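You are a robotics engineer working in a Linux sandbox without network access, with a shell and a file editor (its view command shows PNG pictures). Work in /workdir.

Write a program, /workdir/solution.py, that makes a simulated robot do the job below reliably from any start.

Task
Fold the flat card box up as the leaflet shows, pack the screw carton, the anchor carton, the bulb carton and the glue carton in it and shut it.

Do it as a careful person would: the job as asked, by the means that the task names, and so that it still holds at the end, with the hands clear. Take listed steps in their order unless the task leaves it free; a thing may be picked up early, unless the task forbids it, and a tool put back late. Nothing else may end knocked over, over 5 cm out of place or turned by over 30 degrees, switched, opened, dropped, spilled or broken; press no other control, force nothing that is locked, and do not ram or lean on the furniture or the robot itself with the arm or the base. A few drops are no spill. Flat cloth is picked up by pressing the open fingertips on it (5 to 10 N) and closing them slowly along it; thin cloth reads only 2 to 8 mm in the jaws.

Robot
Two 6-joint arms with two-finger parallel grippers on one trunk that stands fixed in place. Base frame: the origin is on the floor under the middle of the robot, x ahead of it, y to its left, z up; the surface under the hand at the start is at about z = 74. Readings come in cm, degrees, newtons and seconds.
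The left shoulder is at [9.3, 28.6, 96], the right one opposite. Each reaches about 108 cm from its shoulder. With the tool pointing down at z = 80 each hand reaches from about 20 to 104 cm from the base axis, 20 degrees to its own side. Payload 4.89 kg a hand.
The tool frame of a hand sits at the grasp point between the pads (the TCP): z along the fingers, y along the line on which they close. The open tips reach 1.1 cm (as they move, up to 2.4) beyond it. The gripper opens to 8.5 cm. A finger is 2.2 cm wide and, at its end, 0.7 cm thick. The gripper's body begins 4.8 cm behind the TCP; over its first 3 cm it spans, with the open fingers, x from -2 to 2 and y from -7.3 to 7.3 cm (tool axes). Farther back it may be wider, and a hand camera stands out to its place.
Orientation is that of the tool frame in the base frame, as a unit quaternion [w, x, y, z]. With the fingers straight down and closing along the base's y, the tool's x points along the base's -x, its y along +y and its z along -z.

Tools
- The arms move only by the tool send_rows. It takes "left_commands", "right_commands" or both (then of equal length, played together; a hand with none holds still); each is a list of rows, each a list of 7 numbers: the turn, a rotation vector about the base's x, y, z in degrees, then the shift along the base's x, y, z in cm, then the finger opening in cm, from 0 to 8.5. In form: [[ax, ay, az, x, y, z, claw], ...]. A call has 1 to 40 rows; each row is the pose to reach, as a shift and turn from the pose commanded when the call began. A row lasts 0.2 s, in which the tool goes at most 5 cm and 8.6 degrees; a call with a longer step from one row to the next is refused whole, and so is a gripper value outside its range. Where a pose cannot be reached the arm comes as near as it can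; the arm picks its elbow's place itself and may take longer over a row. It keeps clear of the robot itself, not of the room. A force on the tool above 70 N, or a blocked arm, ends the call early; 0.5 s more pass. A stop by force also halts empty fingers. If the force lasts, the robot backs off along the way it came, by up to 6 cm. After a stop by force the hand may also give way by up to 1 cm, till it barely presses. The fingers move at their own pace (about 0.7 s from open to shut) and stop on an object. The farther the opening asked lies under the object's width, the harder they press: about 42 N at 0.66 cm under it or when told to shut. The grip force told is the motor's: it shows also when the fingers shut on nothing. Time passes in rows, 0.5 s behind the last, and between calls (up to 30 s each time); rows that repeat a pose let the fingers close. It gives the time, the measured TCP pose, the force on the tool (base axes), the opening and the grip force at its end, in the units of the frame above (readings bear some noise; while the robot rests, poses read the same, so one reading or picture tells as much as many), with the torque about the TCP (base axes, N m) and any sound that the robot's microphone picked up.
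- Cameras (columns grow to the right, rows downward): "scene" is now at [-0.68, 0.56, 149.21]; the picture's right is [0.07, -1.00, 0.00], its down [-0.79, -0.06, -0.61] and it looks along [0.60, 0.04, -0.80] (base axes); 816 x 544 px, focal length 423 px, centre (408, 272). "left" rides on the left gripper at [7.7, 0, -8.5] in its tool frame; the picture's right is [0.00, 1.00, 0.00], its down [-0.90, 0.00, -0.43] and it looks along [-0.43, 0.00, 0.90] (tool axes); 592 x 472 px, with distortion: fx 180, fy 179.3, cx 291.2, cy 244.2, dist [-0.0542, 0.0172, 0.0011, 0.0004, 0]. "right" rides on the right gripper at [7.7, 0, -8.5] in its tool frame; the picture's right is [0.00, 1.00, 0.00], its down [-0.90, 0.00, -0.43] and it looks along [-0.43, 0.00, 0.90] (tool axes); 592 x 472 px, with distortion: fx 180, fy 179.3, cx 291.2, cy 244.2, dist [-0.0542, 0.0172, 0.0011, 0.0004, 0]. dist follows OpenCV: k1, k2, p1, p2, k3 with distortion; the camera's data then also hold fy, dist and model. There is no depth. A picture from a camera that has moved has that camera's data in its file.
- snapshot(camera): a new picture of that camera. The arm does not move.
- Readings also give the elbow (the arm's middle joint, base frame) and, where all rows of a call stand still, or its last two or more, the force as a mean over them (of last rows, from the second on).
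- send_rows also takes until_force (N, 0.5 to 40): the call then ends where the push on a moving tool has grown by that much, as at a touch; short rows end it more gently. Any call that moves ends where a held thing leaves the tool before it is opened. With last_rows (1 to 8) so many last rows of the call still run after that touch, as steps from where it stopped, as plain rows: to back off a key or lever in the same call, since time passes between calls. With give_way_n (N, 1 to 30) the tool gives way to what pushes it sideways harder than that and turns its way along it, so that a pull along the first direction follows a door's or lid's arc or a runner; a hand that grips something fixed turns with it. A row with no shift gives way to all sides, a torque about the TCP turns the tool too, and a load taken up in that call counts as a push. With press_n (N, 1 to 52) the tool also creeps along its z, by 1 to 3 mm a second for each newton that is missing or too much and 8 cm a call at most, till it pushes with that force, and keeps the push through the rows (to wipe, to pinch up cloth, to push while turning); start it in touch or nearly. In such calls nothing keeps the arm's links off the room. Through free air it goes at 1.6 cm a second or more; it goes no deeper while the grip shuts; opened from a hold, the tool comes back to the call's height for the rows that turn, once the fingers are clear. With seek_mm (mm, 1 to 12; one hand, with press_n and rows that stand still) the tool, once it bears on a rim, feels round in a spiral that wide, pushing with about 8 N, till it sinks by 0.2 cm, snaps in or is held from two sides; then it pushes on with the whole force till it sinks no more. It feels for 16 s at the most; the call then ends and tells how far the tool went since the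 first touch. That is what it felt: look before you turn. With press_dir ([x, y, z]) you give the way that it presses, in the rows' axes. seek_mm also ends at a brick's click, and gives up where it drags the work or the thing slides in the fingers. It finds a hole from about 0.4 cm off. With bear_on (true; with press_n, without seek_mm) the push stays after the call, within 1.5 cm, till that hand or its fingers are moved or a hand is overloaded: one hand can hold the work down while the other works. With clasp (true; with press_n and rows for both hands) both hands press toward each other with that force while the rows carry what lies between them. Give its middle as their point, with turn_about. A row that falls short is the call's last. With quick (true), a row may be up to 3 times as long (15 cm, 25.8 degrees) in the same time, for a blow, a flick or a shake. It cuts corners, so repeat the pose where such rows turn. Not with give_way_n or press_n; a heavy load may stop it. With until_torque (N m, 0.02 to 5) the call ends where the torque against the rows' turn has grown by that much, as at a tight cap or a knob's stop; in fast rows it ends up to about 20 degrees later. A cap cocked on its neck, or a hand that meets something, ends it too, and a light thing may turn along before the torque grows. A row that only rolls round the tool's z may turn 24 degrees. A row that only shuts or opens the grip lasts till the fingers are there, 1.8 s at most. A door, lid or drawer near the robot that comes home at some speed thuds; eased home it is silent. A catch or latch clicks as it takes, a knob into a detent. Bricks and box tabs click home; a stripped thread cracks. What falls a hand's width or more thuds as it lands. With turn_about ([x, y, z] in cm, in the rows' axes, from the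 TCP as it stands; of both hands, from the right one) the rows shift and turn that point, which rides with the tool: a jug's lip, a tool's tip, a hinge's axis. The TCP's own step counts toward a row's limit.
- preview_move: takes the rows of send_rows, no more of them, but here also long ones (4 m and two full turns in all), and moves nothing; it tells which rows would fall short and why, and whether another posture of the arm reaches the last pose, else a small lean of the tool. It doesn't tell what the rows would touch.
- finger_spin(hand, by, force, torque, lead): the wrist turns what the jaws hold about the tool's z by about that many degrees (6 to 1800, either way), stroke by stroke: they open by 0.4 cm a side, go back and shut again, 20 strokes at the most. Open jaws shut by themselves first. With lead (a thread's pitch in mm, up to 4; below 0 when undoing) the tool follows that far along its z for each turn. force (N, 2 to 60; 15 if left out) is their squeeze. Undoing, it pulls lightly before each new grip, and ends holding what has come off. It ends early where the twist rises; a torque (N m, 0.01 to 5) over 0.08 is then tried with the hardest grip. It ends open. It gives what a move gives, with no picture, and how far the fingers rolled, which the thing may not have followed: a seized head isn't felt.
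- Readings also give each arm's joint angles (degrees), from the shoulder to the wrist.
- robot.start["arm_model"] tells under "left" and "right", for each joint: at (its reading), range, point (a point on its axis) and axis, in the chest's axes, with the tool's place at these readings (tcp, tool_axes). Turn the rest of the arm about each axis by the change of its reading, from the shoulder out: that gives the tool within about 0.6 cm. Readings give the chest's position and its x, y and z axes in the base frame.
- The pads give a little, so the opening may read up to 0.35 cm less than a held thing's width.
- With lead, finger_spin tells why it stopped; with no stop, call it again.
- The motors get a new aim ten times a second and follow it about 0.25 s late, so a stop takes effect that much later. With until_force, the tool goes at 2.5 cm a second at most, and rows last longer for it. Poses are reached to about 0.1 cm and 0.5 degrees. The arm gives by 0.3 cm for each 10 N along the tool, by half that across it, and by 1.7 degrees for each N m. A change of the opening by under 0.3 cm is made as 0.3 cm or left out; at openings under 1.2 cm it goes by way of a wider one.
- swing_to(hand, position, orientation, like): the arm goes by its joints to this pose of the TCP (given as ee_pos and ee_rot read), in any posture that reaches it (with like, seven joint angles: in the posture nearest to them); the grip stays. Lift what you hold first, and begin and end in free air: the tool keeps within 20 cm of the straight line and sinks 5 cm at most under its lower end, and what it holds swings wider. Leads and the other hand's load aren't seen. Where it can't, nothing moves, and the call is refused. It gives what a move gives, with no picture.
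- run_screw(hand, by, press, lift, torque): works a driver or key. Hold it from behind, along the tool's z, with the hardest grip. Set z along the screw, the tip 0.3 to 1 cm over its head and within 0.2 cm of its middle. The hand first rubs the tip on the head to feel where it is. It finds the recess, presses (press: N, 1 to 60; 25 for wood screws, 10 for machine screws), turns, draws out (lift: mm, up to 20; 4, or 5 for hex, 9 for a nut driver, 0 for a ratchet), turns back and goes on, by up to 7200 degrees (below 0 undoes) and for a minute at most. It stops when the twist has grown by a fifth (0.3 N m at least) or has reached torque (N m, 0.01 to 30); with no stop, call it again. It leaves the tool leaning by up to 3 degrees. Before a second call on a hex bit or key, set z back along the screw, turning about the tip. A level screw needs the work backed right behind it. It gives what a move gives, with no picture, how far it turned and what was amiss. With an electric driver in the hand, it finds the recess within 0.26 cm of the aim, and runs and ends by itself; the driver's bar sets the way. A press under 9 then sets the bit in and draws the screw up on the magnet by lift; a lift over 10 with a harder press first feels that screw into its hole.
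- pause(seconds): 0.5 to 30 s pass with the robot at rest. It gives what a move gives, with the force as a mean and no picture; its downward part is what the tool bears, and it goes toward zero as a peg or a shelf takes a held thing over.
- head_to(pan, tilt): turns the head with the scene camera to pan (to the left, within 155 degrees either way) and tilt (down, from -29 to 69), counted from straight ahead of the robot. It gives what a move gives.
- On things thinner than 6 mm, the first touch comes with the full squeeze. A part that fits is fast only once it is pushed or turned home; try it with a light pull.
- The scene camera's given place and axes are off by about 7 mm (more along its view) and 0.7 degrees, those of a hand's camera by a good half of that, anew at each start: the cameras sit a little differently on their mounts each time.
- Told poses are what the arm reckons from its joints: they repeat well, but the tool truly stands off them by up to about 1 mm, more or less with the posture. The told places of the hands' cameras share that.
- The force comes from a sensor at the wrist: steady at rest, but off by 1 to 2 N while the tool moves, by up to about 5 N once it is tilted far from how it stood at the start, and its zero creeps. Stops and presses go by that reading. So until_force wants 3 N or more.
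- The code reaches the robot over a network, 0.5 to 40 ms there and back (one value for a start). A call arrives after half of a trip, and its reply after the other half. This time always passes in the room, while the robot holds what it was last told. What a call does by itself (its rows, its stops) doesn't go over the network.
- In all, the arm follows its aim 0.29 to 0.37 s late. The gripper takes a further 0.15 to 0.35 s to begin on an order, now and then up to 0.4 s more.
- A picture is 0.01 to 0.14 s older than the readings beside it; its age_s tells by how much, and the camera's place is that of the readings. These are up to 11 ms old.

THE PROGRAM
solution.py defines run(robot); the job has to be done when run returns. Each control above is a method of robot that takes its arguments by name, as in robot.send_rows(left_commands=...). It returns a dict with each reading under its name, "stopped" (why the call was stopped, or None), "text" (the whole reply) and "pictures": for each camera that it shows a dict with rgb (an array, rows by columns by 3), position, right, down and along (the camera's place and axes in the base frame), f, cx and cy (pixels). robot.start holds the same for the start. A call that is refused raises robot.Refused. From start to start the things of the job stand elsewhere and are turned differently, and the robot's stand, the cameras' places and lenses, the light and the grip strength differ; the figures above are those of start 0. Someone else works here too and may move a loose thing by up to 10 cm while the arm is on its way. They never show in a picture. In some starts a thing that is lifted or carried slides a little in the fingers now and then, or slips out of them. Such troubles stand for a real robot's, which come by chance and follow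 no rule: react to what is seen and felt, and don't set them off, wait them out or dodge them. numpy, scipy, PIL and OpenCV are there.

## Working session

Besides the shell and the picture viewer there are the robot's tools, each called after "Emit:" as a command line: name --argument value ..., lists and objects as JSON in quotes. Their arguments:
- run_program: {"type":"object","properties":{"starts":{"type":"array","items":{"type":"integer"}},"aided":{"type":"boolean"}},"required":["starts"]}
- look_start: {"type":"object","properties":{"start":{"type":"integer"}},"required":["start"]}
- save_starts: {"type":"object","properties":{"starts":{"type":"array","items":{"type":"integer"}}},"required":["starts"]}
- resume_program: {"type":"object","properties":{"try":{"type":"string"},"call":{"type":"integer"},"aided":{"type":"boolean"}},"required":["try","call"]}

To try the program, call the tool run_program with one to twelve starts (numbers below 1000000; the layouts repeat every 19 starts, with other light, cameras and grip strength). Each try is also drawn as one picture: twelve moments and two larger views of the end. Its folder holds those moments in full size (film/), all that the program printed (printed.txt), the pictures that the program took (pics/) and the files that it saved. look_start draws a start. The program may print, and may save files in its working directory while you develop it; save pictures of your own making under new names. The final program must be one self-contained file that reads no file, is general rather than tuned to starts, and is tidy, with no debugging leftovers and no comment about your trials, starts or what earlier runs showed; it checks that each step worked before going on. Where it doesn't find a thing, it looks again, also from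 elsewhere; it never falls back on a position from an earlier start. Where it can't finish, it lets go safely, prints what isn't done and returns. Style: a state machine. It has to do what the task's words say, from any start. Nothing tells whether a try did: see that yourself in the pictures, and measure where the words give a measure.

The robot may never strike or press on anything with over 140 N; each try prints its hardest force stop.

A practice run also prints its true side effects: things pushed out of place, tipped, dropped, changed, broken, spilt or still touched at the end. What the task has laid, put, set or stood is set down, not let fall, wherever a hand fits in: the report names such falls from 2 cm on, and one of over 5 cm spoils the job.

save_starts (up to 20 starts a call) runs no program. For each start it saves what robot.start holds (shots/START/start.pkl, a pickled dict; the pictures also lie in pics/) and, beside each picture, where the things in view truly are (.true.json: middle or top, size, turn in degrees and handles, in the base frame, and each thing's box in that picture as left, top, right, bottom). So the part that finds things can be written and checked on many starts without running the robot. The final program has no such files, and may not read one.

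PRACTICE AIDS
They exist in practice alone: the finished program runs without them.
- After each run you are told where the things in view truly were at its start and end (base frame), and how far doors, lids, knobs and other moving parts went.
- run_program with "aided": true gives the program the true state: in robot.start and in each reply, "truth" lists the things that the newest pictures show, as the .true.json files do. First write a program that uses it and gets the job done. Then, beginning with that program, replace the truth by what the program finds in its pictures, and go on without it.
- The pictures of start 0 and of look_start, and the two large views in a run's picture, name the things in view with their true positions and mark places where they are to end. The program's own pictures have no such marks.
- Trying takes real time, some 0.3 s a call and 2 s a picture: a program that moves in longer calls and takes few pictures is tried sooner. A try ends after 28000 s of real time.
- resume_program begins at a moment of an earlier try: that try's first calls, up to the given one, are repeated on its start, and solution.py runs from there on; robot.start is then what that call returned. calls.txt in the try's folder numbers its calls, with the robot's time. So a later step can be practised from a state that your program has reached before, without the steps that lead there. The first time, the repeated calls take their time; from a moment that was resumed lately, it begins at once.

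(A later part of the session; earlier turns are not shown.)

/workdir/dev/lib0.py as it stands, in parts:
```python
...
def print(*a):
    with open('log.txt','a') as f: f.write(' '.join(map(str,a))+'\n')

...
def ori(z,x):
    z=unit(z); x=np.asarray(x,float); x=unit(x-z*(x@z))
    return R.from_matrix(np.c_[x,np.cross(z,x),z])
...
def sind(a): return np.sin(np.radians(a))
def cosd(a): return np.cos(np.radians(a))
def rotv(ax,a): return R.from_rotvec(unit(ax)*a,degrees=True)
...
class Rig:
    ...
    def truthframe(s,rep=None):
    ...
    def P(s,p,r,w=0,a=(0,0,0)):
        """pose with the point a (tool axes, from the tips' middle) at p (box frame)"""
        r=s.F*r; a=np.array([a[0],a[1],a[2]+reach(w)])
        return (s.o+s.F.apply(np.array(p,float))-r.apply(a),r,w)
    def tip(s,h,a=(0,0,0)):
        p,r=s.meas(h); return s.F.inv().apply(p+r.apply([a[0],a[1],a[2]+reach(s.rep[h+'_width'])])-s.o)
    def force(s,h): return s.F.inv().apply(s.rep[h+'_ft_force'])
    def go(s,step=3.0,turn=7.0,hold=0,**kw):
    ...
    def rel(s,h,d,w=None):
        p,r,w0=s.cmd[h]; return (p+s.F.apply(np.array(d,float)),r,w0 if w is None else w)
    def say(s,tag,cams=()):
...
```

```bash
/workdir/dev/L
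```

```text
/workdir/runs/011_start0
05:47:46
frame [48.12 -4.94 74.  ] 4.71
lpress t=7.2 L(5.01,0.08,0.87)F(-7.7,5.3,40.5) R(-16.18,-0.95,0.98)F(-0.3,-0.3,-0.1) 
vert
  0 [-1.405e+01 -1.010e+00  1.000e-02] [-11.3  -0.8   2.4] lean 0.7 0.0 RS 0.1 [39.2, -5.7, 74.1]
  1.5 [-14.03  -1.03   0.  ] [-11.3   0.1   0.4] lean 0.8 0.0 RS 0.1 [39.2, -5.7, 74.1]
  3 [-13.99  -1.05   0.11] [-11.5   0.3  -0.4] lean 0.9 0.0 RS 1.2 [39.2, -5.8, 74.1]
  5 [-14.01  -1.07   0.21] [-8.6 -2.4 -0.6] lean 0.7 0.0 RS 2.2 [39.2, -5.8, 74.1]
  8 [-13.98  -1.04   0.44] [-8.5 -2.2 -1.4] lean 0.7 0.0 RS 4.8 [39.2, -5.8, 74.1]
  12 [-13.93  -1.09   0.7 ] [-8.7 -1.9 -2.1] lean 0.8 0.0 RS 7.9 [39.2, -5.8, 74.1]
  18 [-13.43  -0.95   1.34] [-0.2 -0.5 -0.1] lean -0.0 0.0 RS -0.0 [39.3, -5.8, 74.1]
released t=24.0 L(5.21,0.10,0.86)F(-2.5,4.4,38.9) R(-16.50,-1.01,3.41)F(0.1,-0.1,-0.6)  box[ 0.3 -0.1  0.1] y-175 t0
frame [48.38 -4.98 74.  ] 5.03
rot
  0 [-14.18  -0.99   0.02] [-16.9   0.2   6.1] lean 1.0 0.0 RS -0.0 [39.3, -5.8, 74.1]
  1.5 [-14.13  -1.05   0.04] [-14.    0.7  -0.5] lean 2.3 0.0 RS 0.0 [39.3, -5.8, 74.1]
  3 [-14.12  -1.06   0.1 ] [-13.6  -1.3  -0.7] lean 3.8 0.0 RS 0.6 [39.4, -5.8, 74.1]
  5 [-14.13  -1.06   0.23] [-13.6  -1.9  -0.7] lean 5.6 0.0 RS 2.0 [39.4, -5.8, 74.1]
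  8 [-14.09  -1.06   0.49] [-12.9  -1.6  -0.3] lean 8.9 0.0 RS 5.1 [39.4, -5.8, 74.1]
  12 [-14.08  -1.07   0.76] [-11.5  -1.4  -0.5] lean 12.7 0.0 RS 7.9 [39.4, -5.8, 74.1]
  18 [-13.46  -0.94   1.43] [1.3 0.6 0.6] lean 17.6 0.0 RS 0.0 [39.4, -5.8, 74.1]
released t=40.8 L(5.11,0.14,0.86)F(0.6,4.0,37.8) R(-16.49,-1.00,3.69)F(1.1,0.6,0.3)  box[ 0.1 -0.   0.1] y-175 t0
frame [48.5  -4.98 74.  ] 5.35
out3
  0 [-14.2   -0.96   0.1 ] [-15.1   0.3   2.8] lean -2.2 0.0 RS -0.0 [39.4, -5.9, 74.1]
  1.5 [-14.18  -0.97   0.11] [-13.9   0.7   0. ] lean -2.2 0.0 RS 0.0 [39.4, -5.9, 74.1]
  3 [-14.18  -0.97   0.2 ] [-13.5   0.7  -0.3] lean -2.2 0.0 RS 0.8 [39.4, -5.9, 74.1]
  5 [-14.14  -0.99   0.31] [-13.5   0.8  -0.7] lean -2.1 0.0 RS 2.2 [39.5, -5.9, 74.1]
  8 [-14.07  -0.99   0.53] [-12.6   1.2  -0.9] lean -2.2 0.0 RS 4.7 [39.5, -5.9, 74.1]
  12 [-14.05  -1.05   0.81] [-13.1   0.7  -1.3] lean -2.2 0.0 RS 7.8 [39.5, -5.9, 74.1]
  18 [-13.39  -1.01   1.51] [ 0.1 -0.4  0.3] lean -3.1 0.0 RS -0.0 [39.5, -5.9, 74.1]
released t=58.2 L(5.05,0.10,0.85)F(3.1,3.3,40.0) R(-16.51,-0.96,3.41)F(-0.3,-0.6,-0.5)  box[ 0.1 -0.   0.1] y-174 t0
frame [48.58 -5.   74.  ] 5.65
pad
  0 [-14.2   -1.02   0.12] [-15.5  -0.2   4.5] lean 0.7 6.21 RS 0.1 [39.5, -5.9, 74.1]
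  1.5 [-14.21  -1.03   0.15] [-15.    0.6   2.3] lean 0.7 6.15 RS 0.5 [39.5, -5.9, 74.1]
  3 [-14.19  -1.02   0.17] [-14.4   0.4   2. ] lean 0.7 6.15 RS 0.8 [39.5, -5.9, 74.1]
   ! 72.0 stopped in row 5 (right hand): the held thing left the tool; the commanded pose is now the measured one ['stopped in row 5 (right hand): the held thing left the tool; the commanded pose is now the measured one']
  5 [-14.18  -1.03   0.38] [-3.3 -0.7  2.2] lean 0.7 5.97 RS 3.7 [39.5, -5.9, 74.1]
  8 [-14.07  -1.04   0.44] [-15.6   0.2   0.5] lean 1.1 6.12 RS 4.4 [39.5, -5.9, 74.1]
  12 [-14.04  -1.05   0.67] [-15.6   0.3  -0.9] lean 1.0 6.12 RS 7.2 [39.5, -6.0, 74.1]
  18 [-13.96  -1.05   1.11] [-14.7  -1.8  -1.3] lean 0.9 6.09 RS 12.1 [39.5, -6.0, 74.1]
  26 [-13.73  -1.05   1.77] [-15.1  -2.1   0.1] lean 1.0 6.12 RS 19.8 [39.6, -6.0, 74.1]
released t=80.1 L(5.02,0.08,0.85)F(4.8,3.1,39.5) R(-12.13,-1.00,3.89)F(-0.4,-0.4,-0.2) RS=4 box[ 0.1 -0.   0.1] y-174 t0
frame [48.68 -5.02 74.  ] 5.8
pad-15
  0 [-14.09  -1.     0.12] [-14.2   0.7   4.8] lean -13.7 6.12 RS 3.6 [39.6, -6.0, 74.1]
  1.5 [-14.07  -1.01   0.13] [-15.    0.9   0.9] lean -13.8 6.12 RS 3.6 [39.6, -6.0, 74.1]
  3 [-14.07  -1.04   0.25] [-15.1   0.8   0.6] lean -13.8 6.12 RS 4.7 [39.6, -6.0, 74.1]
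  5 [-14.06  -1.     0.33] [-14.7   0.9   0.8] lean -13.8 6.12 RS 5.7 [39.6, -6.0, 74.1]
  8 [-14.01  -1.02   0.56] [-14.6   0.8   0.4] lean -13.8 6.12 RS 8.4 [39.6, -6.0, 74.1]
  12 [-13.96  -1.04   0.9 ] [-14.2   0.8   0.3] lean -13.8 6.12 RS 12.2 [39.6, -6.0, 74.1]
  18 [-13.84  -1.03   1.36] [-13.9   0.4  -0.1] lean -13.8 6.12 RS 17.6 [39.6, -6.0, 74.1]
  26 [-13.62  -1.05   1.9 ] [-14.3   0.4   0.9] lean -13.8 6.12 RS 24.5 [39.6, -6.0, 74.1]
released t=98.9 L(4.99,0.11,0.87)F(6.3,2.8,39.2) R(-12.15,-1.00,4.78)F(-0.7,-0.6,-1.3) RS=8 box[0.  0.  0.1] y-174 t0
frame [48.7  -5.04 74.  ] 5.94
```

```bash
cd /workdir; cat > dev/prim.py <<'E'
def lean(d,a): return rotv(np.cross(Z,d),a)      # wrist towards d
def down(cam): return ori(-Z,cam)
def pad(r,e,w): return (0,np.sign(r.apply(Y)@e)*w/2,0)
def via(g,h,pose,z=9):
    p,r,w=g.cmd[h]; zz=g.o[2]+z+2.4
    return [(np.r_[p[:2],max(p[2],zz)],r,w),(np.r_[pose[0][:2],max(zz,pose[0][2])],pose[1],pose[2]),pose]
def hold(g,h,u,v,cam,d,ang=20,w=8.0,f=35,z=9):
    r=lean(d,ang)*down(cam); a=(1.1*np.sign(r.apply(X)@d),0,0)
    g.go(**{h:via(g,h,g.P((u,v,0.3),r,w,a),z)})
    g.go(**{h:g.rel(h,(0,0,0))},hold=5,press_n=f,bear_on=True,press_dir=[0,0,-1])
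def lift(g,h,c,e,L,cam,top=50,w=4.5,tilt=8,pre=0.55):
    r=lean(e,tilt)*down(cam); a=pad(r,e,w); c=np.array([*c,0.0])
    g.go(**{h:via(g,h,g.P(c+e*(L+0.7)+Z*0.06,r,w,a))},hold=1)
    path=[g.P(c+e*x+Z*0.06,r,w,a) for x in np.r_[np.linspace(L+0.4,L-pre,5),L-pre]]
    path+=[g.P(c+(L-pre)*(e*cosd(t)+Z*sind(t))+Z*0.06,r,w,a) for t in [1,2,3,4.5,6,8,*np.arange(11,top+1,3)]]
    g.go(**{h:path},hold=1)
    return r,a
def push(g,h,c,e,L,r,ang,w=4.5,first=True,hz=3.6):
    a=pad(r,e,w); c=np.array([*c,0.0]); path=[]
    if first:
        path=[g.P(c+e*(L+0.2)*cosd(35)+Z*L*sind(45),r,w,a),g.P(c+e*(L+0.3)+Z*1,r,w,a)]
        path+=[g.P(c+(L-0.3)*(e*cosd(t)+Z*sind(t))-Z*1.1,r,w,a) for t in range(25,76,10)]
    path+=[g.P(c+e*((hz-0.15)*cosd(ang)+0.15)/sind(ang)+Z*hz,r,w,a)]
    g.go(**{h:path},step=0.8,hold=2)
def ear(g,h,su,sv,cam,ang):
    r=down(cam); c=np.array([9.15*su,9.3*sv,2.2]); path=[]
    for t in np.r_[-15,np.linspace(0,ang,9)]:
        d=sv*Y*cosd(t)-su*X*sind(t); n=su*X*cosd(t)+sv*Y*sind(t)
        a=(-1.1*np.sign(r.apply(X)@n+1e-6),-0.7*np.sign(r.apply(Y)@n+1e-6),0)
        off=1.1*abs(r.apply(X)@n)+0.7*abs(r.apply(Y)@n)
        path.append(g.P(c+3.8*d+(0.15+off)*n,r,0))
    g.go(**{h:via(g,h,path[0])}); g.go(**{h:path[1:]},hold=2)
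    return path
E
cat > dev/e1.py <<'E'
def run(robot):
    g=Rig(robot); g.truthframe()
    g.go(right=g.P((-10,-6,12),down(-Y),4.5))
    hold(g,'left',0,6,Y,Y); g.say('hold')
    for s in (-1,1):
        r,a=lift(g,'right',(9.15*s,-4),X*s,5.15,-Y); g.say('lift',['right'])
        for i,ang in enumerate((90,100,110) if s<0 else (110,)):
            push(g,'right',(9.15*s,-4),X*s,5.15,r,ang,first=i==0); g.say(f'push{ang}',['right'])
            g.go(right=g.P((s*10.9,-4,3.6),r,4.5,a),step=0.6,hold=2); g.say('rel',['right'])
    g.go(left=g.rel('left',(0,6,9)))
    hold(g,'right',0,-4,-Y,-Y); g.say('hold',['right'])
    for s in (-1,1):
        p=ear(g,'left',s,1,Y,112); g.say('ear',['left'])
        g.go(left=p[::-1][:5],hold=2); g.say('rel',['left'])
    g.go(left=g.rel('left',(0,0,9)))
    g.say('end',['scene'])
E
cat dev/lib0.py dev/prim.py dev/e1.py > solution.py
```

```text
(no output)
```

Emit:
run_program --starts '[0]' --aided true

```text
start 0: the program ran to its end; ended at 73 s after 41 calls; force stops 0; side effects: kit box is still touched; picture: runs/012_start0/film.png
truly, at the start (base frame, cm): flat card box middle [48.1, -4.9, 74.1], turned -175.0 degrees; screw carton middle [75.0, 27.9, 75.9], turned -90.0 degrees; flat card box inside top [48.2, -5.1, 74.3], turned -175.0 degrees; anchor carton middle [67.9, 27.5, 75.9], turned -87.0 degrees; bulb carton middle [60.7, 27.1, 76.2], turned -84.0 degrees; glue carton middle [53.5, 26.7, 75.8], turned -90.0 degrees; flat card box left side middle [59.8, -4.0, 74.1], turned to 0.0 degrees (shut 90.0, open 0.0); flat card box left back ear middle [60.8, -16.1, 74.1], turned to 0.0 degrees (shut 90.0, open 0.0); flat card box back wall middle [49.2, -17.1, 74.1], turned to -0.0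 degrees (shut 90.0, open 0.0); box leaflet middle [78.6, -17.1, 87.3], turned -96.0 degrees; flat card box left front ear middle [58.8, 8.2, 74.1], turned to -0.0 degrees (shut 90.0, open 0.0); flat card box front wall middle [47.1, 7.2, 74.1], turned to -0.0 degrees (shut 90.0, open 0.0); flat card box left lid wing middle [60.8, -28.3, 74.1], turned to 0.0 degrees (shut 90.0, open 0.0); flat card box right side middle [36.5, -5.9, 74.1], turned to 0.0 degrees (shut 90.0, open 0.0); flat card box right back ear middle [37.5, -18.0, 74.1], turned to 0.0 degrees (shut 90.0, open 0.0); flat card box lid middle [50.1, -28.8, 74.1], turned to 0.0 degrees (shut 90.0, open 0.0)
truly, at the end (base frame, cm): flat card box middle [48.2, -4.5, 74.1], turned -175.0 degrees; screw carton middle [75.0, 27.9, 75.9], turned -90.0 degrees; flat card box inside top [48.2, -4.7, 74.3], turned -175.0 degrees; anchor carton middle [67.9, 27.5, 75.9], turned -87.0 degrees; bulb carton middle [60.7, 27.1, 76.2], turned -84.0 degrees; glue carton middle [53.5, 26.7, 75.8], turned -90.0 degrees; flat card box back wall middle [49.2, -16.7, 74.1], turned to 0.0 degrees (shut 90.0, open 0.0); flat card box left side middle [59.8, -3.5, 74.4], turned to 6.6 degrees (shut 90.0, open 0.0); flat card box right side middle [36.5, -5.5, 74.2], turned to 0.1 degrees (shut 90.0, open 0.0); flat card box left front ear middle [58.8, 8.7, 74.4], turned to -0.0 degrees (shut 90.0, open 0.0); flat card box left back ear middle [60.8, -15.7, 74.4], turned to -0.0 degrees (shut 90.0, open 0.0); flat card box right back ear middle [37.5, -17.6, 74.2], turned to 0.0 degrees (shut 90.0, open 0.0); flat card box front wall middle [47.2, 7.7, 74.2], turned to 0.0 degrees (shut 90.0, open 0.0); flat card box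 wall top middle [46.9, 10.6, 74.2], turned to -0.0 degrees (shut 90.0, open 0.0); flat card box inner wall middle [46.7, 13.4, 74.2], turned to -0.0 degrees (shut 90.0, open 0.0); flat card box right front ear middle [35.5, 6.8, 74.2], turned to 0.0 degrees (shut 90.0, open 0.0)
truly, parts that move: flat card box left side turns from 90 (shut) to 0 (open) degrees: 0 at the start, 0 to 6.7 on the way, 6.6 at the end; flat card box left back ear turns from 90 (shut) to 0 (open) degrees: 0 at the start, 0 to 0 on the way, -0 at the end; flat card box back wall turns from 90 (shut) to 0 (open) degrees: -0 at the start, -0 to -0 on the way, 0 at the end; flat card box left front ear turns from 90 (shut) to 0 (open) degrees: -0 at the start, -0 to -0 on the way, -0 at the end; flat card box front wall turns from 90 (shut) to 0 (open) degrees: -0 at the start, -0 to -0 on the way, 0 at the end; flat card box left lid wing turns from 90 (shut) to 0 (open) degrees: 0 at the start, 0 to 0 on the way, 0 at the end; flat card box right side turns from 90 (shut) to 0 (open) degrees: 0 at the start, 0 to 0.1 on the way, 0.1 at the end; flat card box right back ear turns from 90 (shut) to 0 (open) degrees: 0 at the start, 0 to 0 on the way, 0 at the end
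```

```bash
/workdir/dev/L
```

```text
/workdir/runs/012_start0
05:51:47
frame [48.12 -4.94 74.  ] 4.71
hold t=9.9 L(0.09,4.95,0.59)F(-3.6,1.4,35.2) R(-10.06,-5.96,11.97)F(-0.3,0.0,-0.2) 
lift t=18.0 L(0.13,4.95,0.59)F(-2.8,1.4,34.9) R(-9.94,-4.03,3.93)F(-0.6,-0.3,-0.7)  box[0.1 0.  0.1] y-175 t0
push90 t=23.1 L(0.13,4.95,0.59)F(-3.1,1.7,34.8) R(-7.08,-4.01,3.91)F(-0.9,-0.6,-0.5)  box[0.1 0.  0.1] y-175 t0
rel t=24.7 L(0.13,4.95,0.59)F(-2.9,1.3,34.8) R(-8.71,-3.98,3.95)F(-0.0,-0.5,-0.7)  box[0.1 0.  0.1] y-175 t0
push100 t=26.3 L(0.13,4.95,0.59)F(-3.0,1.7,34.7) R(-6.50,-4.01,3.89)F(-0.7,-0.4,-0.8)  box[0.1 0.  0.1] y-175 t0
rel t=28.2 L(0.13,4.95,0.59)F(-3.0,1.7,35.0) R(-8.69,-3.98,3.93)F(-0.8,-0.0,-0.7)  box[0.1 0.  0.1] y-175 t0
push110 t=30.0 L(0.13,4.95,0.59)F(-3.1,1.7,34.9) R(-5.88,-3.97,3.90)F(-1.0,-0.1,-1.0)  box[0.1 0.  0.1] y-175 t0
rel t=32.1 L(0.13,4.95,0.59)F(-2.9,1.5,34.9) R(-8.70,-3.97,3.94)F(-0.4,-0.3,-0.6)  box[0.1 0.  0.1] y-175 t0
lift t=41.5 L(0.10,4.94,0.59)F(-3.1,1.6,34.8) R(9.88,-3.94,3.94)F(0.4,0.6,-0.1) LS=7 box[0.1 0.  0.1] y-175 t0
push110 t=46.8 L(0.10,4.94,0.59)F(-3.3,1.4,35.0) R(5.85,-3.96,3.98)F(0.6,0.3,-0.2) LS=7 box[0.1 0.  0.1] y-175 t0
rel t=48.8 L(0.10,4.94,0.59)F(-3.3,1.4,34.9) R(8.67,-3.95,3.93)F(0.3,0.3,0.3) LS=7 box[0.1 0.  0.1] y-175 t0
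   ! 49.9 stopped in row 3 (left hand): the held thing left the tool; the commanded pose is now the measured one ['stopped in row 3 (left hand): the held thing left the tool; the commanded pose is now the measured one']
hold t=55.4 L(-0.05,9.19,5.27)F(-0.1,1.7,-0.5) R(0.13,-2.91,0.58)F(-2.6,2.6,34.9) LS=7 box[0.  0.4 0.1] y-175 t0
ear t=60.6 L(-5.18,9.23,2.27)F(0.1,0.9,-0.4) R(0.12,-2.92,0.59)F(-3.4,2.4,35.4) LS=7 box[0.  0.4 0.1] y-175 t0
rel t=62.7 L(-6.92,12.63,2.24)F(0.5,-0.2,-0.2) R(0.12,-2.92,0.59)F(-3.3,2.3,35.5) LS=7 box[0.1 0.4 0.1] y-175 t0
ear t=68.9 L(5.02,9.25,2.24)F(0.4,0.3,-0.2) R(0.12,-2.92,0.59)F(-3.3,2.1,35.7) LS=7 box[0.1 0.4 0.1] y-175 t0
rel t=71.0 L(6.70,12.63,2.29)F(0.1,-0.0,0.5) R(0.12,-2.92,0.59)F(-3.5,2.0,35.4) LS=7 box[0.1 0.4 0.1] y-175 t0
end t=73.1 L(6.82,12.60,11.16)F(-0.4,0.1,-0.1) R(0.13,-2.93,0.59)F(-3.6,2.0,35.8) LS=7 box[0.1 0.4 0.1] y-175 t0
```

```bash
cd /workdir; cat > dev/e1.py <<'E'
def run(robot):
    g=Rig(robot); g.truthframe()
    g.go(right=g.P((-10,-6,12),down(-Y),4.5))
    hold(g,'left',0,6,Y,Y,f=45); g.say('hold')
    h='right'; w=4.5; L=5.15
    def ang(s):
        rep=robot.snapshot(camera='right'); g.last=rep; T={t['name']:t for t in rep['truth']}; return T['flat card box '+('right' if s<0 else 'left')+' side']['now']
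    for s,tilt,pre,sp,top in ((-1,8,0.7,0.05,16),(-1,8,0.7,0.1,16),(-1,8,0.7,0.25,16),(-1,8,0.35,0.05,16),(-1,8,0.7,0.07,50),(1,15,0.7,0.25,16),(1,15,0.35,0.1,16),(1,15,0.7,0.1,50)):
        e=X*s; c=np.array([9.15*s,-3,0]); r=lean(e,tilt)*down(-Y); a=pad(r,e,w); z0=0.4*sind(tilt)
        p=g.P(c+e*(L+0.6)+Z*0.5,r,w,a)
        g.go(right=via(g,h,p,3),hold=2); f0=g.force(h)
        g.go(right=g.P(c+e*(L+0.6)+Z*(z0-0.05),r,w,a),step=0.2,hold=2); t0=g.tip(h,a); f1=g.force(h)-f0
        g.go(right=g.P(c+e*(L-pre)+Z*(z0-0.05),r,w,a),step=0.2,hold=2); t1=g.tip(h,a); f2=g.force(h)-f0
        n=int(np.radians(top)*(L-pre)/sp)
        g.go(right=[g.P(c+(L-pre)*(e*cosd(t)+Z*sind(t))+Z*(z0-0.05),r,w,a) for t in np.linspace(0,top,n+1)[1:]],hold=2)
        t2=g.tip(h,a); f3=g.force(h)-f0; a1=ang(s)
        g.go(right=g.rel(h,e*2.5),step=0.3,hold=2)
        print((s,tilt,pre,sp,top),'low',t0[[0,2]].round(2),f1[[0,2]].round(1),'pre',t1[[0,2]].round(2),f2[[0,2]].round(1),'top',t2[[0,2]].round(2),f3[[0,2]].round(1),a1,'rel',ang(s))
        g.truthframe(g.last)
E
cat dev/lib0.py dev/prim.py dev/e1.py > solution.py
```

```text
(no output)
```

Emit:
run_program --starts '[0]' --aided true

```text
start 0: the program ran to its end; ended at 125 s after 60 calls; force stops 0; side effects: kit box is still touched; picture: runs/013_start0/film.png
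truly, at the start (base frame, cm): flat card box middle [48.1, -4.9, 74.1], turned -175.0 degrees; screw carton middle [75.0, 27.9, 75.9], turned -90.0 degrees; flat card box inside top [48.2, -5.1, 74.3], turned -175.0 degrees; anchor carton middle [67.9, 27.5, 75.9], turned -87.0 degrees; bulb carton middle [60.7, 27.1, 76.2], turned -84.0 degrees; glue carton middle [53.5, 26.7, 75.8], turned -90.0 degrees; flat card box left side middle [59.8, -4.0, 74.1], turned to 0.0 degrees (shut 90.0, open 0.0); flat card box left back ear middle [60.8, -16.1, 74.1], turned to 0.0 degrees (shut 90.0, open 0.0); flat card box back wall middle [49.2, -17.1, 74.1], turned to -0.0 degrees (shut 90.0, open 0.0); box leaflet middle [78.6, -17.1, 87.3], turned -96.0 degrees; flat card box left front ear middle [58.8, 8.2, 74.1], turned to -0.0 degrees (shut 90.0, open 0.0); flat card box front wall middle [47.1, 7.2, 74.1], turned to -0.0 degrees (shut 90.0, open 0.0); flat card box left lid wing middle [60.8, -28.3, 74.1], turned to 0.0 degrees (shut 90.0, open 0.0); flat card box right side middle [36.5, -5.9, 74.1], turned to 0.0 degrees (shut 90.0, open 0.0); flat card box right back ear middle [37.5, -18.0, 74.1], turned to 0.0 degrees (shut 90.0, open 0.0); flat card box lid middle [50.1, -28.8, 74.1], turned to 0.0 degrees (shut 90.0, open 0.0)
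truly, at the end (base frame, cm): flat card box middle [48.4, -5.0, 74.1], turned -175.0 degrees; screw carton middle [75.0, 27.9, 75.9], turned -90.0 degrees; flat card box inside top [48.4, -5.1, 74.3], turned -175.0 degrees; anchor carton middle [67.9, 27.5, 75.9], turned -87.0 degrees; bulb carton middle [60.7, 27.1, 76.2], turned -84.0 degrees; glue carton middle [53.5, 26.7, 75.8], turned -90.0 degrees; flat card box left side middle [60.0, -3.9, 75.0], turned to 18.7 degrees (shut 90.0, open 0.0); flat card box front wall middle [47.3, 7.2, 74.1], turned to 0.0 degrees (shut 90.0, open 0.0); flat card box wall top middle [47.0, 10.1, 74.2], turned to -0.0 degrees (shut 90.0, open 0.0); flat card box left back ear middle [61.0, -16.0, 75.0], turned to 0.0 degrees (shut 90.0, open 0.0); flat card box inner wall middle [46.8, 12.9, 74.2], turned to -0.0 degrees (shut 90.0, open 0.0); flat card box right side middle [36.9, -6.0, 74.9], turned to 17.7 degrees (shut 90.0, open 0.0); flat card box left front ear middle [58.8, 8.3, 75.0], turned to 0.0 degrees (shut 90.0, open 0.0); flat card box right front ear middle [35.8, 6.2, 74.9], turned to 0.0 degrees (shut 90.0, open 0.0); flat card box back wall middle [49.5, -17.1, 74.1], turned to 0.0 degrees (shut 90.0, open 0.0); box leaflet middle [78.6, -17.1, 87.3], turned -96.0 degrees
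truly, parts that move: flat card box left side turns from 90 (shut) to 0 (open) degrees: 0 at the start, 0 to 45.1 on the way, 18.7 at the end; flat card box left back ear turns from 90 (shut) to 0 (open) degrees: 0 at the start, 0 to 0 on the way, 0 at the end; flat card box back wall turns from 90 (shut) to 0 (open) degrees: -0 at the start, -0 to -0 on the way, 0 at the end; flat card box left front ear turns from 90 (shut) to 0 (open) degrees: -0 at the start, -0 to -0 on the way, 0 at the end; flat card box front wall turns from 90 (shut) to 0 (open) degrees: -0 at the start, -0 to -0 on the way, 0 at the end; flat card box left lid wing turns from 90 (shut) to 0 (open) degrees: 0 at the start, 0 to 0 on the way, 0 at the end; flat card box right side turns from 90 (shut) to 0 (open) degrees: 0 at the start, 0 to 42.9 on the way, 17.7 at the end; flat card box right back ear turns from 90 (shut) to 0 (open) degrees: 0 at the start, 0 to 0 on the way, 0 at the end
```

```bash
/workdir/dev/L
```

```text
/workdir/runs/013_start0
05:56:03
frame [48.12 -4.94 74.  ] 4.71
hold t=9.9 L(0.08,4.95,0.58)F(-4.8,2.9,44.6) R(-10.09,-6.00,12.03)F(-0.1,0.0,0.2) 
(-1, 8, 0.7, 0.05, 16) low [-14.97   0.09] [0.8 2. ] pre [-14.07   0.11] [-10.6   4.5] top [-13.89   1.06] [-10.9  -2.6] 10.9 rel 0.0
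frame [48.22 -4.92 74.  ] 5.03
(-1, 8, 0.7, 0.1, 16) low [-14.86   0.09] [0.4 1.8] pre [-14.06   0.13] [-12.9   4.9] top [-13.83   1.04] [-10.9  -2.1] 10.7 rel 0.0
frame [48.3  -4.94 74.  ] 5.33
(-1, 8, 0.7, 0.25, 16) low [-14.89   0.08] [0.3 1. ] pre [-14.05   0.08] [-11.7   4.9] top [-13.86   1.1 ] [-12.   -2.7] 11.3 rel 0.0
frame [48.4  -4.94 74.  ] 5.33
(-1, 8, 0.35, 0.05, 16) low [-14.86   0.07] [-0.3  1.3] pre [-14.12   0.1 ] [-6.5  3.8] top [-13.73   1.33] [-0.2 -0.4] 0.0 rel 0.0
frame [48.4  -4.94 74.  ] 5.33
(-1, 8, 0.7, 0.07, 50) low [-14.87   0.07] [1.3 1.6] pre [-14.04   0.09] [-11.8   2.8] top [-12.49   3.59] [-12.9   4.9] 42.9 rel 17.7
frame [48.5  -4.92 74.  ] 5.95
(1, 15, 0.7, 0.25, 16) low [14.94  0.14] [-0.7  1.1] pre [14.08  0.22] [11.4 -0.4] top [13.9   1.37] [10.5 -2.3] 13.9 rel 0.1
frame [48.48 -4.94 74.  ] 5.49
(1, 15, 0.35, 0.1, 16) low [14.95  0.15] [-0.5  1.3] pre [14.17  0.15] [3.8 0.1] top [13.78  1.37] [ 0.5 -0.5] -0.0 rel 0.0
frame [48.5  -4.94 74.  ] 5.33
(1, 15, 0.7, 0.1, 50) low [14.94  0.15] [0.7 1.6] pre [14.07  0.21] [11.  0.] top [12.44  3.79] [9.5 2.5] 45.1 rel 18.7
frame [48.4  -4.96 74.  ] 5.33
```

```bash
cd /workdir; cat > dev/e1.py <<'E'
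def run(robot):
    g=Rig(robot); g.truthframe()
    h='right'; w=4.5; L=5.15
    def ang(s):
        rep=robot.snapshot(camera='right'); g.last=rep; T={t['name']:t for t in rep['truth']}; return T['flat card box '+('right' if s<0 else 'left')+' side']['now']
    g.say('start')
    for s,seq in ((1,((70,0),(90,0),(90,0),(90,10),(110,0),(130,0),(145,0))),(-1,((120,0),(120,0),(120,5),(120,20)))):
        e=X*s; c=np.array([9.15*s,-4,0.]); r=lean(e,15)*down(-Y); a=pad(r,e,w)
        g.go(right=via(g,h,g.P(c+e*(L+0.6)+Z*0.3,r,w,a),8))
        g.go(right=[g.P(c+(L-0.6)*(e*cosd(t)+Z*sind(t))-Z*1.0-e*0.25,r,w,a) for t in range(17,62,4)],step=0.4,hold=2); print('lift',ang(s))
        for t,wait in seq:
            d=e*cosd(t)+Z*sind(t); n=e*sind(t)-Z*cosd(t)
            g.go(right=[g.P(c+Z*3.6+e*1.5,r,w,a)]+([g.P(c+Z*4,r,w,a)] if t>90 else [])+[g.P(c+Z*.15+4*d+0.15*n,r,w,a)],step=0.8,hold=2)
            if wait: g.go(right=g.rel(h,(0,0,0)),hold=5*wait)
            f=g.force(h); a1=ang(s)
            g.go(right=[g.P(c+Z*4+e*0.3,r,w,a)]*(t>90)+[g.P(c+Z*3+e*2.5,r,w,a),g.P(c+Z*1.5+e*4,r,w,a)],step=0.8,hold=2); f=f-g.force(h); a2=ang(s)
            g.go(right=g.rel(h,(0,0,0)),hold=15)
            print(s,t,wait,'F',f.round(1),a1,'rel',a2,ang(s))
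    g.say('end')
E
cat dev/lib0.py dev/prim.py dev/e1.py > solution.py
```

```text
(no output)
```

Emit:
resume_program --try "013_start0" --call 60 --aided true

```text
start 0: the program ran to its end; ended at 282 s after 78 calls; force stops 0; side effects: kit box is still touched; kit box left side is still touched; picture: runs/014_start0/film.png
truly, at the start (base frame, cm): flat card box middle [48.1, -4.9, 74.1], turned -175.0 degrees; screw carton middle [75.0, 27.9, 75.9], turned -90.0 degrees; flat card box inside top [48.2, -5.1, 74.3], turned -175.0 degrees; anchor carton middle [67.9, 27.5, 75.9], turned -87.0 degrees; bulb carton middle [60.7, 27.1, 76.2], turned -84.0 degrees; glue carton middle [53.5, 26.7, 75.8], turned -90.0 degrees; flat card box left side middle [59.8, -4.0, 74.1], turned to 0.0 degrees (shut 90.0, open 0.0); flat card box left back ear middle [60.8, -16.1, 74.1], turned to 0.0 degrees (shut 90.0, open 0.0); flat card box back wall middle [49.2, -17.1, 74.1], turned to -0.0 degrees (shut 90.0, open 0.0); box leaflet middle [78.6, -17.1, 87.3], turned -96.0 degrees; flat card box left front ear middle [58.8, 8.2, 74.1], turned to -0.0 degrees (shut 90.0, open 0.0); flat card box front wall middle [47.1, 7.2, 74.1], turned to -0.0 degrees (shut 90.0, open 0.0); flat card box left lid wing middle [60.8, -28.3, 74.1], turned to 0.0 degrees (shut 90.0, open 0.0); flat card box right side middle [36.5, -5.9, 74.1], turned to 0.0 degrees (shut 90.0, open 0.0); flat card box right back ear middle [37.5, -18.0, 74.1], turned to 0.0 degrees (shut 90.0, open 0.0); flat card box lid middle [50.1, -28.8, 74.1], turned to 0.0 degrees (shut 90.0, open 0.0)
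truly, at the end (base frame, cm): flat card box middle [48.9, -4.9, 74.1], turned -174.0 degrees; screw carton middle [75.0, 27.9, 75.9], turned -90.0 degrees; flat card box inside top [48.9, -5.0, 74.3], turned -174.0 degrees; anchor carton middle [67.9, 27.5, 75.9], turned -87.0 degrees; bulb carton middle [60.7, 27.1, 76.2], turned -84.0 degrees; glue carton middle [53.5, 26.7, 75.8], turned -90.0 degrees; flat card box right side middle [38.5, -6.0, 76.4], turned to 60.7 degrees (shut 90.0, open 0.0); flat card box front wall middle [47.5, 7.3, 74.2], turned to 0.1 degrees (shut 90.0, open 0.0); flat card box right back ear middle [39.8, -18.1, 76.4], turned to 0.0 degrees (shut 90.0, open 0.0); flat card box left side middle [56.5, -4.0, 76.3], turned to 123.9 degrees (shut 90.0, open 0.0); flat card box wall top middle [47.2, 10.2, 74.2], turned to -0.0 degrees (shut 90.0, open 0.0); flat card box left front ear middle [55.3, 8.2, 76.3], turned to -1.3 degrees (shut 90.0, open 0.0); flat card box right front ear middle [37.2, 6.2, 76.4], turned to 0.0 degrees (shut 90.0, open 0.0); flat card box inner wall middle [46.9, 13.0, 74.2], turned to -0.0 degrees (shut 90.0, open 0.0); flat card box back wall middle [50.2, -17.0, 74.1], turned to 0.0 degrees (shut 90.0, open 0.0); flat card box left back ear middle [57.9, -16.1, 76.3], turned to -1.3 degrees (shut 90.0, open 0.0)
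truly, parts that move: flat card box left side turns from 90 (shut) to 0 (open) degrees: 0 at the start, 0 to 135.2 on the way, 123.9 at the end; flat card box left back ear turns from 90 (shut) to 0 (open) degrees: 0 at the start, -1.7 to 0 on the way, -1.3 at the end; flat card box back wall turns from 90 (shut) to 0 (open) degrees: -0 at the start, -0 to -0 on the way, 0 at the end; flat card box left front ear turns from 90 (shut) to 0 (open) degrees: -0 at the start, -1.7 to -0 on the way, -1.3 at the end; flat card box front wall turns from 90 (shut) to 0 (open) degrees: -0 at the start, -0 to 0.1 on the way, 0.1 at the end; flat card box left lid wing turns from 90 (shut) to 0 (open) degrees: 0 at the start, 0 to 0 on the way, 0 at the end; flat card box right side turns from 90 (shut) to 0 (open) degrees: 0 at the start, 0 to 109.3 on the way, 60.7 at the end; flat card box right back ear turns from 90 (shut) to 0 (open) degrees: 0 at the start, 0 to 0 on the way, 0 at the end
```

```bash
/workdir/dev/L
```

```text
/workdir/runs/014_start0
06:03:38
frame [48.4  -4.96 74.  ] 5.33
start t=124.7 L(-0.03,4.94,0.57)F(-3.1,1.3,44.0) R(12.46,-2.98,4.08)F(0.9,0.3,0.5) 
lift 60.6
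1 70 0 F [ 3.4 -0.3 -3.7] 69.8 rel 33.6 33.6
1 90 0 F [ 4.4 -0.2 -3. ] 87.8 rel 43.2 43.2
1 90 0 F [ 4.  -0.5 -3.4] 87.7 rel 45.6 45.6
1 90 10 F [ 3.6 -0.6 -2. ] 87.8 rel 50.7 50.7
1 110 0 F [ 4.6 -1.2 -0.5] 106.1 rel 55.4 55.4
1 130 0 F [17.7 -1.1  2. ] 113.6 rel 60.6 60.6
1 145 0 F [8.6 0.6 1.9] 135.2 rel 131.6 131.6
lift 61.4
-1 120 0 F [-10.   -2.    0.3] 109.3 rel 56.9 56.9
-1 120 0 F [-14.5   0.    4.2] 105.5 rel 58.1 58.1
-1 120 5 F [-12.8  -0.5   4.9] 105.5 rel 60.0 60.0
-1 120 20 F [-11.2  -1.9   3.7] 105.5 rel 60.7 60.7
end t=281.8 L(0.07,5.01,0.52)F(-1.7,2.2,43.1) R(-10.93,-3.99,2.07)F(-0.7,-0.9,-0.7) 
```

```bash
cd /workdir; cat > dev/e1.py <<'E'
def run(robot):
    g=Rig(robot); g.truthframe()
    h='right'; L=5.15
    def ang(s):
        rep=robot.snapshot(camera='right'); g.last=rep; T={t['name']:t for t in rep['truth']}; return T.get('flat card box '+('right' if s<0 else 'left')+' side',{}).get('now')
    g.go(right=[g.rel(h,(0,0,4)),g.rel(h,(0,-4,4))])
    g.go(left=g.rel('left',(0,0,2))); g.go(left=g.rel('left',(0,0,2)))
    hold(g,'left',0,7,Y,Y,w=0,z=3)
    for s,seq in ((1,((135,0),(150,0),(165,0),(178,0))),(-1,((178,0),(178,8)))):
        w=0; e=X*s; c=np.array([9.15*s,-5,0.]); r=lean(e,20)*down(-Y); a=pad(r,-e,0.9)
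        g.go(right=via(g,h,g.P(c+e*(L+0.9)+Z*0.5,r,w,a),8))
        g.go(right=[g.P(c+(L-0.7)*(e*cosd(t)+Z*sind(t))-Z*0.8,r,w,a) for t in range(17,62,4)],step=0.4,hold=2); print('lift',ang(s))
        for t,wait in seq:
            arc=[g.P(c+Z*.15+4*(e*cosd(x)+Z*sind(x))+0.15*(e*sind(x)-Z*cosd(x))+Z*0.3*(x>165),r,w,a) for x in np.linspace(55,t,10)]
            g.go(right=arc,hold=2+5*wait)
            f=g.force(h); a1=ang(s); tp=g.tip(h,a)
            g.go(right=arc[::-1],hold=2); f=f-g.force(h); a2=ang(s)
            print(s,t,wait,'F',f.round(1),tp.round(2),a1,'rel',a2)
            if np.linalg.norm(f)>25: break
    g.say('end')
E
cat dev/lib0.py dev/prim.py dev/e1.py > solution.py
```

```text
(no output)
```

Emit:
resume_program --try "013_start0" --call 60 --aided true

```text
start 0: the program ran to its end; ended at 177 s after 31 calls; force stops 1, the hardest at 70 N; side effects: kit box is still touched; picture: runs/015_start0/film.png
truly, at the start (base frame, cm): flat card box middle [48.1, -4.9, 74.1], turned -175.0 degrees; screw carton middle [75.0, 27.9, 75.9], turned -90.0 degrees; flat card box inside top [48.2, -5.1, 74.3], turned -175.0 degrees; anchor carton middle [67.9, 27.5, 75.9], turned -87.0 degrees; bulb carton middle [60.7, 27.1, 76.2], turned -84.0 degrees; glue carton middle [53.5, 26.7, 75.8], turned -90.0 degrees; flat card box left side middle [59.8, -4.0, 74.1], turned to 0.0 degrees (shut 90.0, open 0.0); flat card box left back ear middle [60.8, -16.1, 74.1], turned to 0.0 degrees (shut 90.0, open 0.0); flat card box back wall middle [49.2, -17.1, 74.1], turned to -0.0 degrees (shut 90.0, open 0.0); box leaflet middle [78.6, -17.1, 87.3], turned -96.0 degrees; flat card box left front ear middle [58.8, 8.2, 74.1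], turned to -0.0 degrees (shut 90.0, open 0.0); flat card box front wall middle [47.1, 7.2, 74.1], turned to -0.0 degrees (shut 90.0, open 0.0); flat card box left lid wing middle [60.8, -28.3, 74.1], turned to 0.0 degrees (shut 90.0, open 0.0); flat card box right side middle [36.5, -5.9, 74.1], turned to 0.0 degrees (shut 90.0, open 0.0); flat card box right back ear middle [37.5, -18.0, 74.1], turned to 0.0 degrees (shut 90.0, open 0.0); flat card box lid middle [50.1, -28.8, 74.1], turned to 0.0 degrees (shut 90.0, open 0.0)
truly, at the end (base frame, cm): flat card box middle [48.9, -4.8, 74.1], turned -174.0 degrees; screw carton middle [75.0, 27.9, 75.9], turned -90.0 degrees; flat card box inside top [48.9, -4.9, 74.3], turned -174.0 degrees; anchor carton middle [67.9, 27.5, 75.9], turned -87.0 degrees; flat card box front wall middle [47.5, 7.4, 74.2], turned to 0.0 degrees (shut 90.0, open 0.0); flat card box right side middle [39.4, -5.8, 76.7], turned to 81.7 degrees (shut 90.0, open 0.0); flat card box right back ear middle [39.1, -17.6, 76.4], turned to -33.8 degrees (shut 90.0, open 0.0); flat card box wall top middle [47.2, 10.3, 74.2], turned to -0.0 degrees (shut 90.0, open 0.0); flat card box inner wall middle [46.9, 13.1, 74.2], turned to -0.0 degrees (shut 90.0, open 0.0); flat card box left side middle [58.1, -3.7, 76.7], turned to 86.6 degrees (shut 90.0, open 0.0); flat card box right front ear middle [36.5, 5.7, 76.4], turned to -33.8 degrees (shut 90.0, open 0.0); flat card box left front ear middle [58.5, 8.1, 76.6], turned to -35.3 degrees (shut 90.0, open 0.0); flat card box back wall middle [50.2, -16.9, 74.2], turned to 0.0 degrees (shut 90.0, open 0.0); flat card box right lid wing middle [40.9, -30.1, 74.2], turned to 0.0 degrees (shut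 90.0, open 0.0); flat card box left back ear middle [61.0, -15.1, 76.6], turned to -35.3 degrees (shut 90.0, open 0.0); flat card box lid middle [51.5, -28.5, 74.2], turned to -0.0 degrees (shut 90.0, open 0.0)
truly, parts that move: flat card box left side turns from 90 (shut) to 0 (open) degrees: 0 at the start, 0 to 160 on the way, 86.6 at the end; flat card box left back ear turns from 90 (shut) to 0 (open) degrees: 0 at the start, -72.9 to 0 on the way, -35.3 at the end; flat card box back wall turns from 90 (shut) to 0 (open) degrees: -0 at the start, -0 to -0 on the way, 0 at the end; flat card box left front ear turns from 90 (shut) to 0 (open) degrees: -0 at the start, -73 to -0 on the way, -35.3 at the end; flat card box front wall turns from 90 (shut) to 0 (open) degrees: -0 at the start, -0 to -0 on the way, 0 at the end; flat card box left lid wing turns from 90 (shut) to 0 (open) degrees: 0 at the start, 0 to 0 on the way, 0 at the end; flat card box right side turns from 90 (shut) to 0 (open) degrees: 0 at the start, 0 to 155 on the way, 81.7 at the end; flat card box right back ear turns from 90 (shut) to 0 (open) degrees: 0 at the start, -54.2 to 0 on the way, -33.8 at the end
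```

```bash
/workdir/dev/L
```

```text
/workdir/runs/015_start0
06:05:48
frame [48.4  -4.96 74.  ] 5.33
   ! 130.3 stopped in row 6 (left hand): the force on the tool passed its limit at 70 N (the readings are from after the stop); the commanded pose is now the measured one ['stops so far: 1, the hardest at 70 N', 'stopped in row 6 (left hand): the force on the tool passed its limit at 70 N (the readings are from after the stop); the commanded pose is now the measured one']
   ! 132.8 None ['stops so far: 1, the hardest at 70 N']
   ! 134.6 None ['stops so far: 1, the hardest at 70 N']
   ! 138.8 None ['stops so far: 1, the hardest at 70 N']
lift 65.8
   ! 141.9 None ['stops so far: 1, the hardest at 70 N']
   ! 144.9 None ['stops so far: 1, the hardest at 70 N']
1 135 0 F [ 2.7 -1.1  3.2] [ 6.54 -4.87  3.24] 129.1 rel 66.4
   ! 148.0 None ['stops so far: 1, the hardest at 70 N']
   ! 151.0 None ['stops so far: 1, the hardest at 70 N']
1 150 0 F [5.6 1.7 8.6] [ 5.98 -4.84  2.69] 140.0 rel 74.2
   ! 154.1 None ['stops so far: 1, the hardest at 70 N']
   ! 157.1 None ['stops so far: 1, the hardest at 70 N']
1 165 0 F [ 3.5 -3.  22.9] [ 5.67 -4.87  2.24] 147.9 rel 80.5
   ! 160.2 None ['stops so far: 1, the hardest at 70 N']
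   ! 163.2 None ['stops so far: 1, the hardest at 70 N']
1 178 0 F [ 0.7 -1.  21.9] [ 5.35 -4.89  1.59] 160.0 rel 86.7
   ! 166.9 None ['stops so far: 1, the hardest at 70 N']
   ! 171.2 None ['stops so far: 1, the hardest at 70 N']
lift 61.6
   ! 174.2 None ['stops so far: 1, the hardest at 70 N']
   ! 177.3 None ['stops so far: 1, the hardest at 70 N']
-1 178 0 F [-8.4 -0.2 24.8] [-5.27 -4.86  1.78] 155.0 rel 81.7
end t=177.3 L(0.20,6.16,0.59)F(0.9,6.8,36.3) R(-11.97,-4.87,3.19)F(-1.0,-1.0,-1.2) 
```

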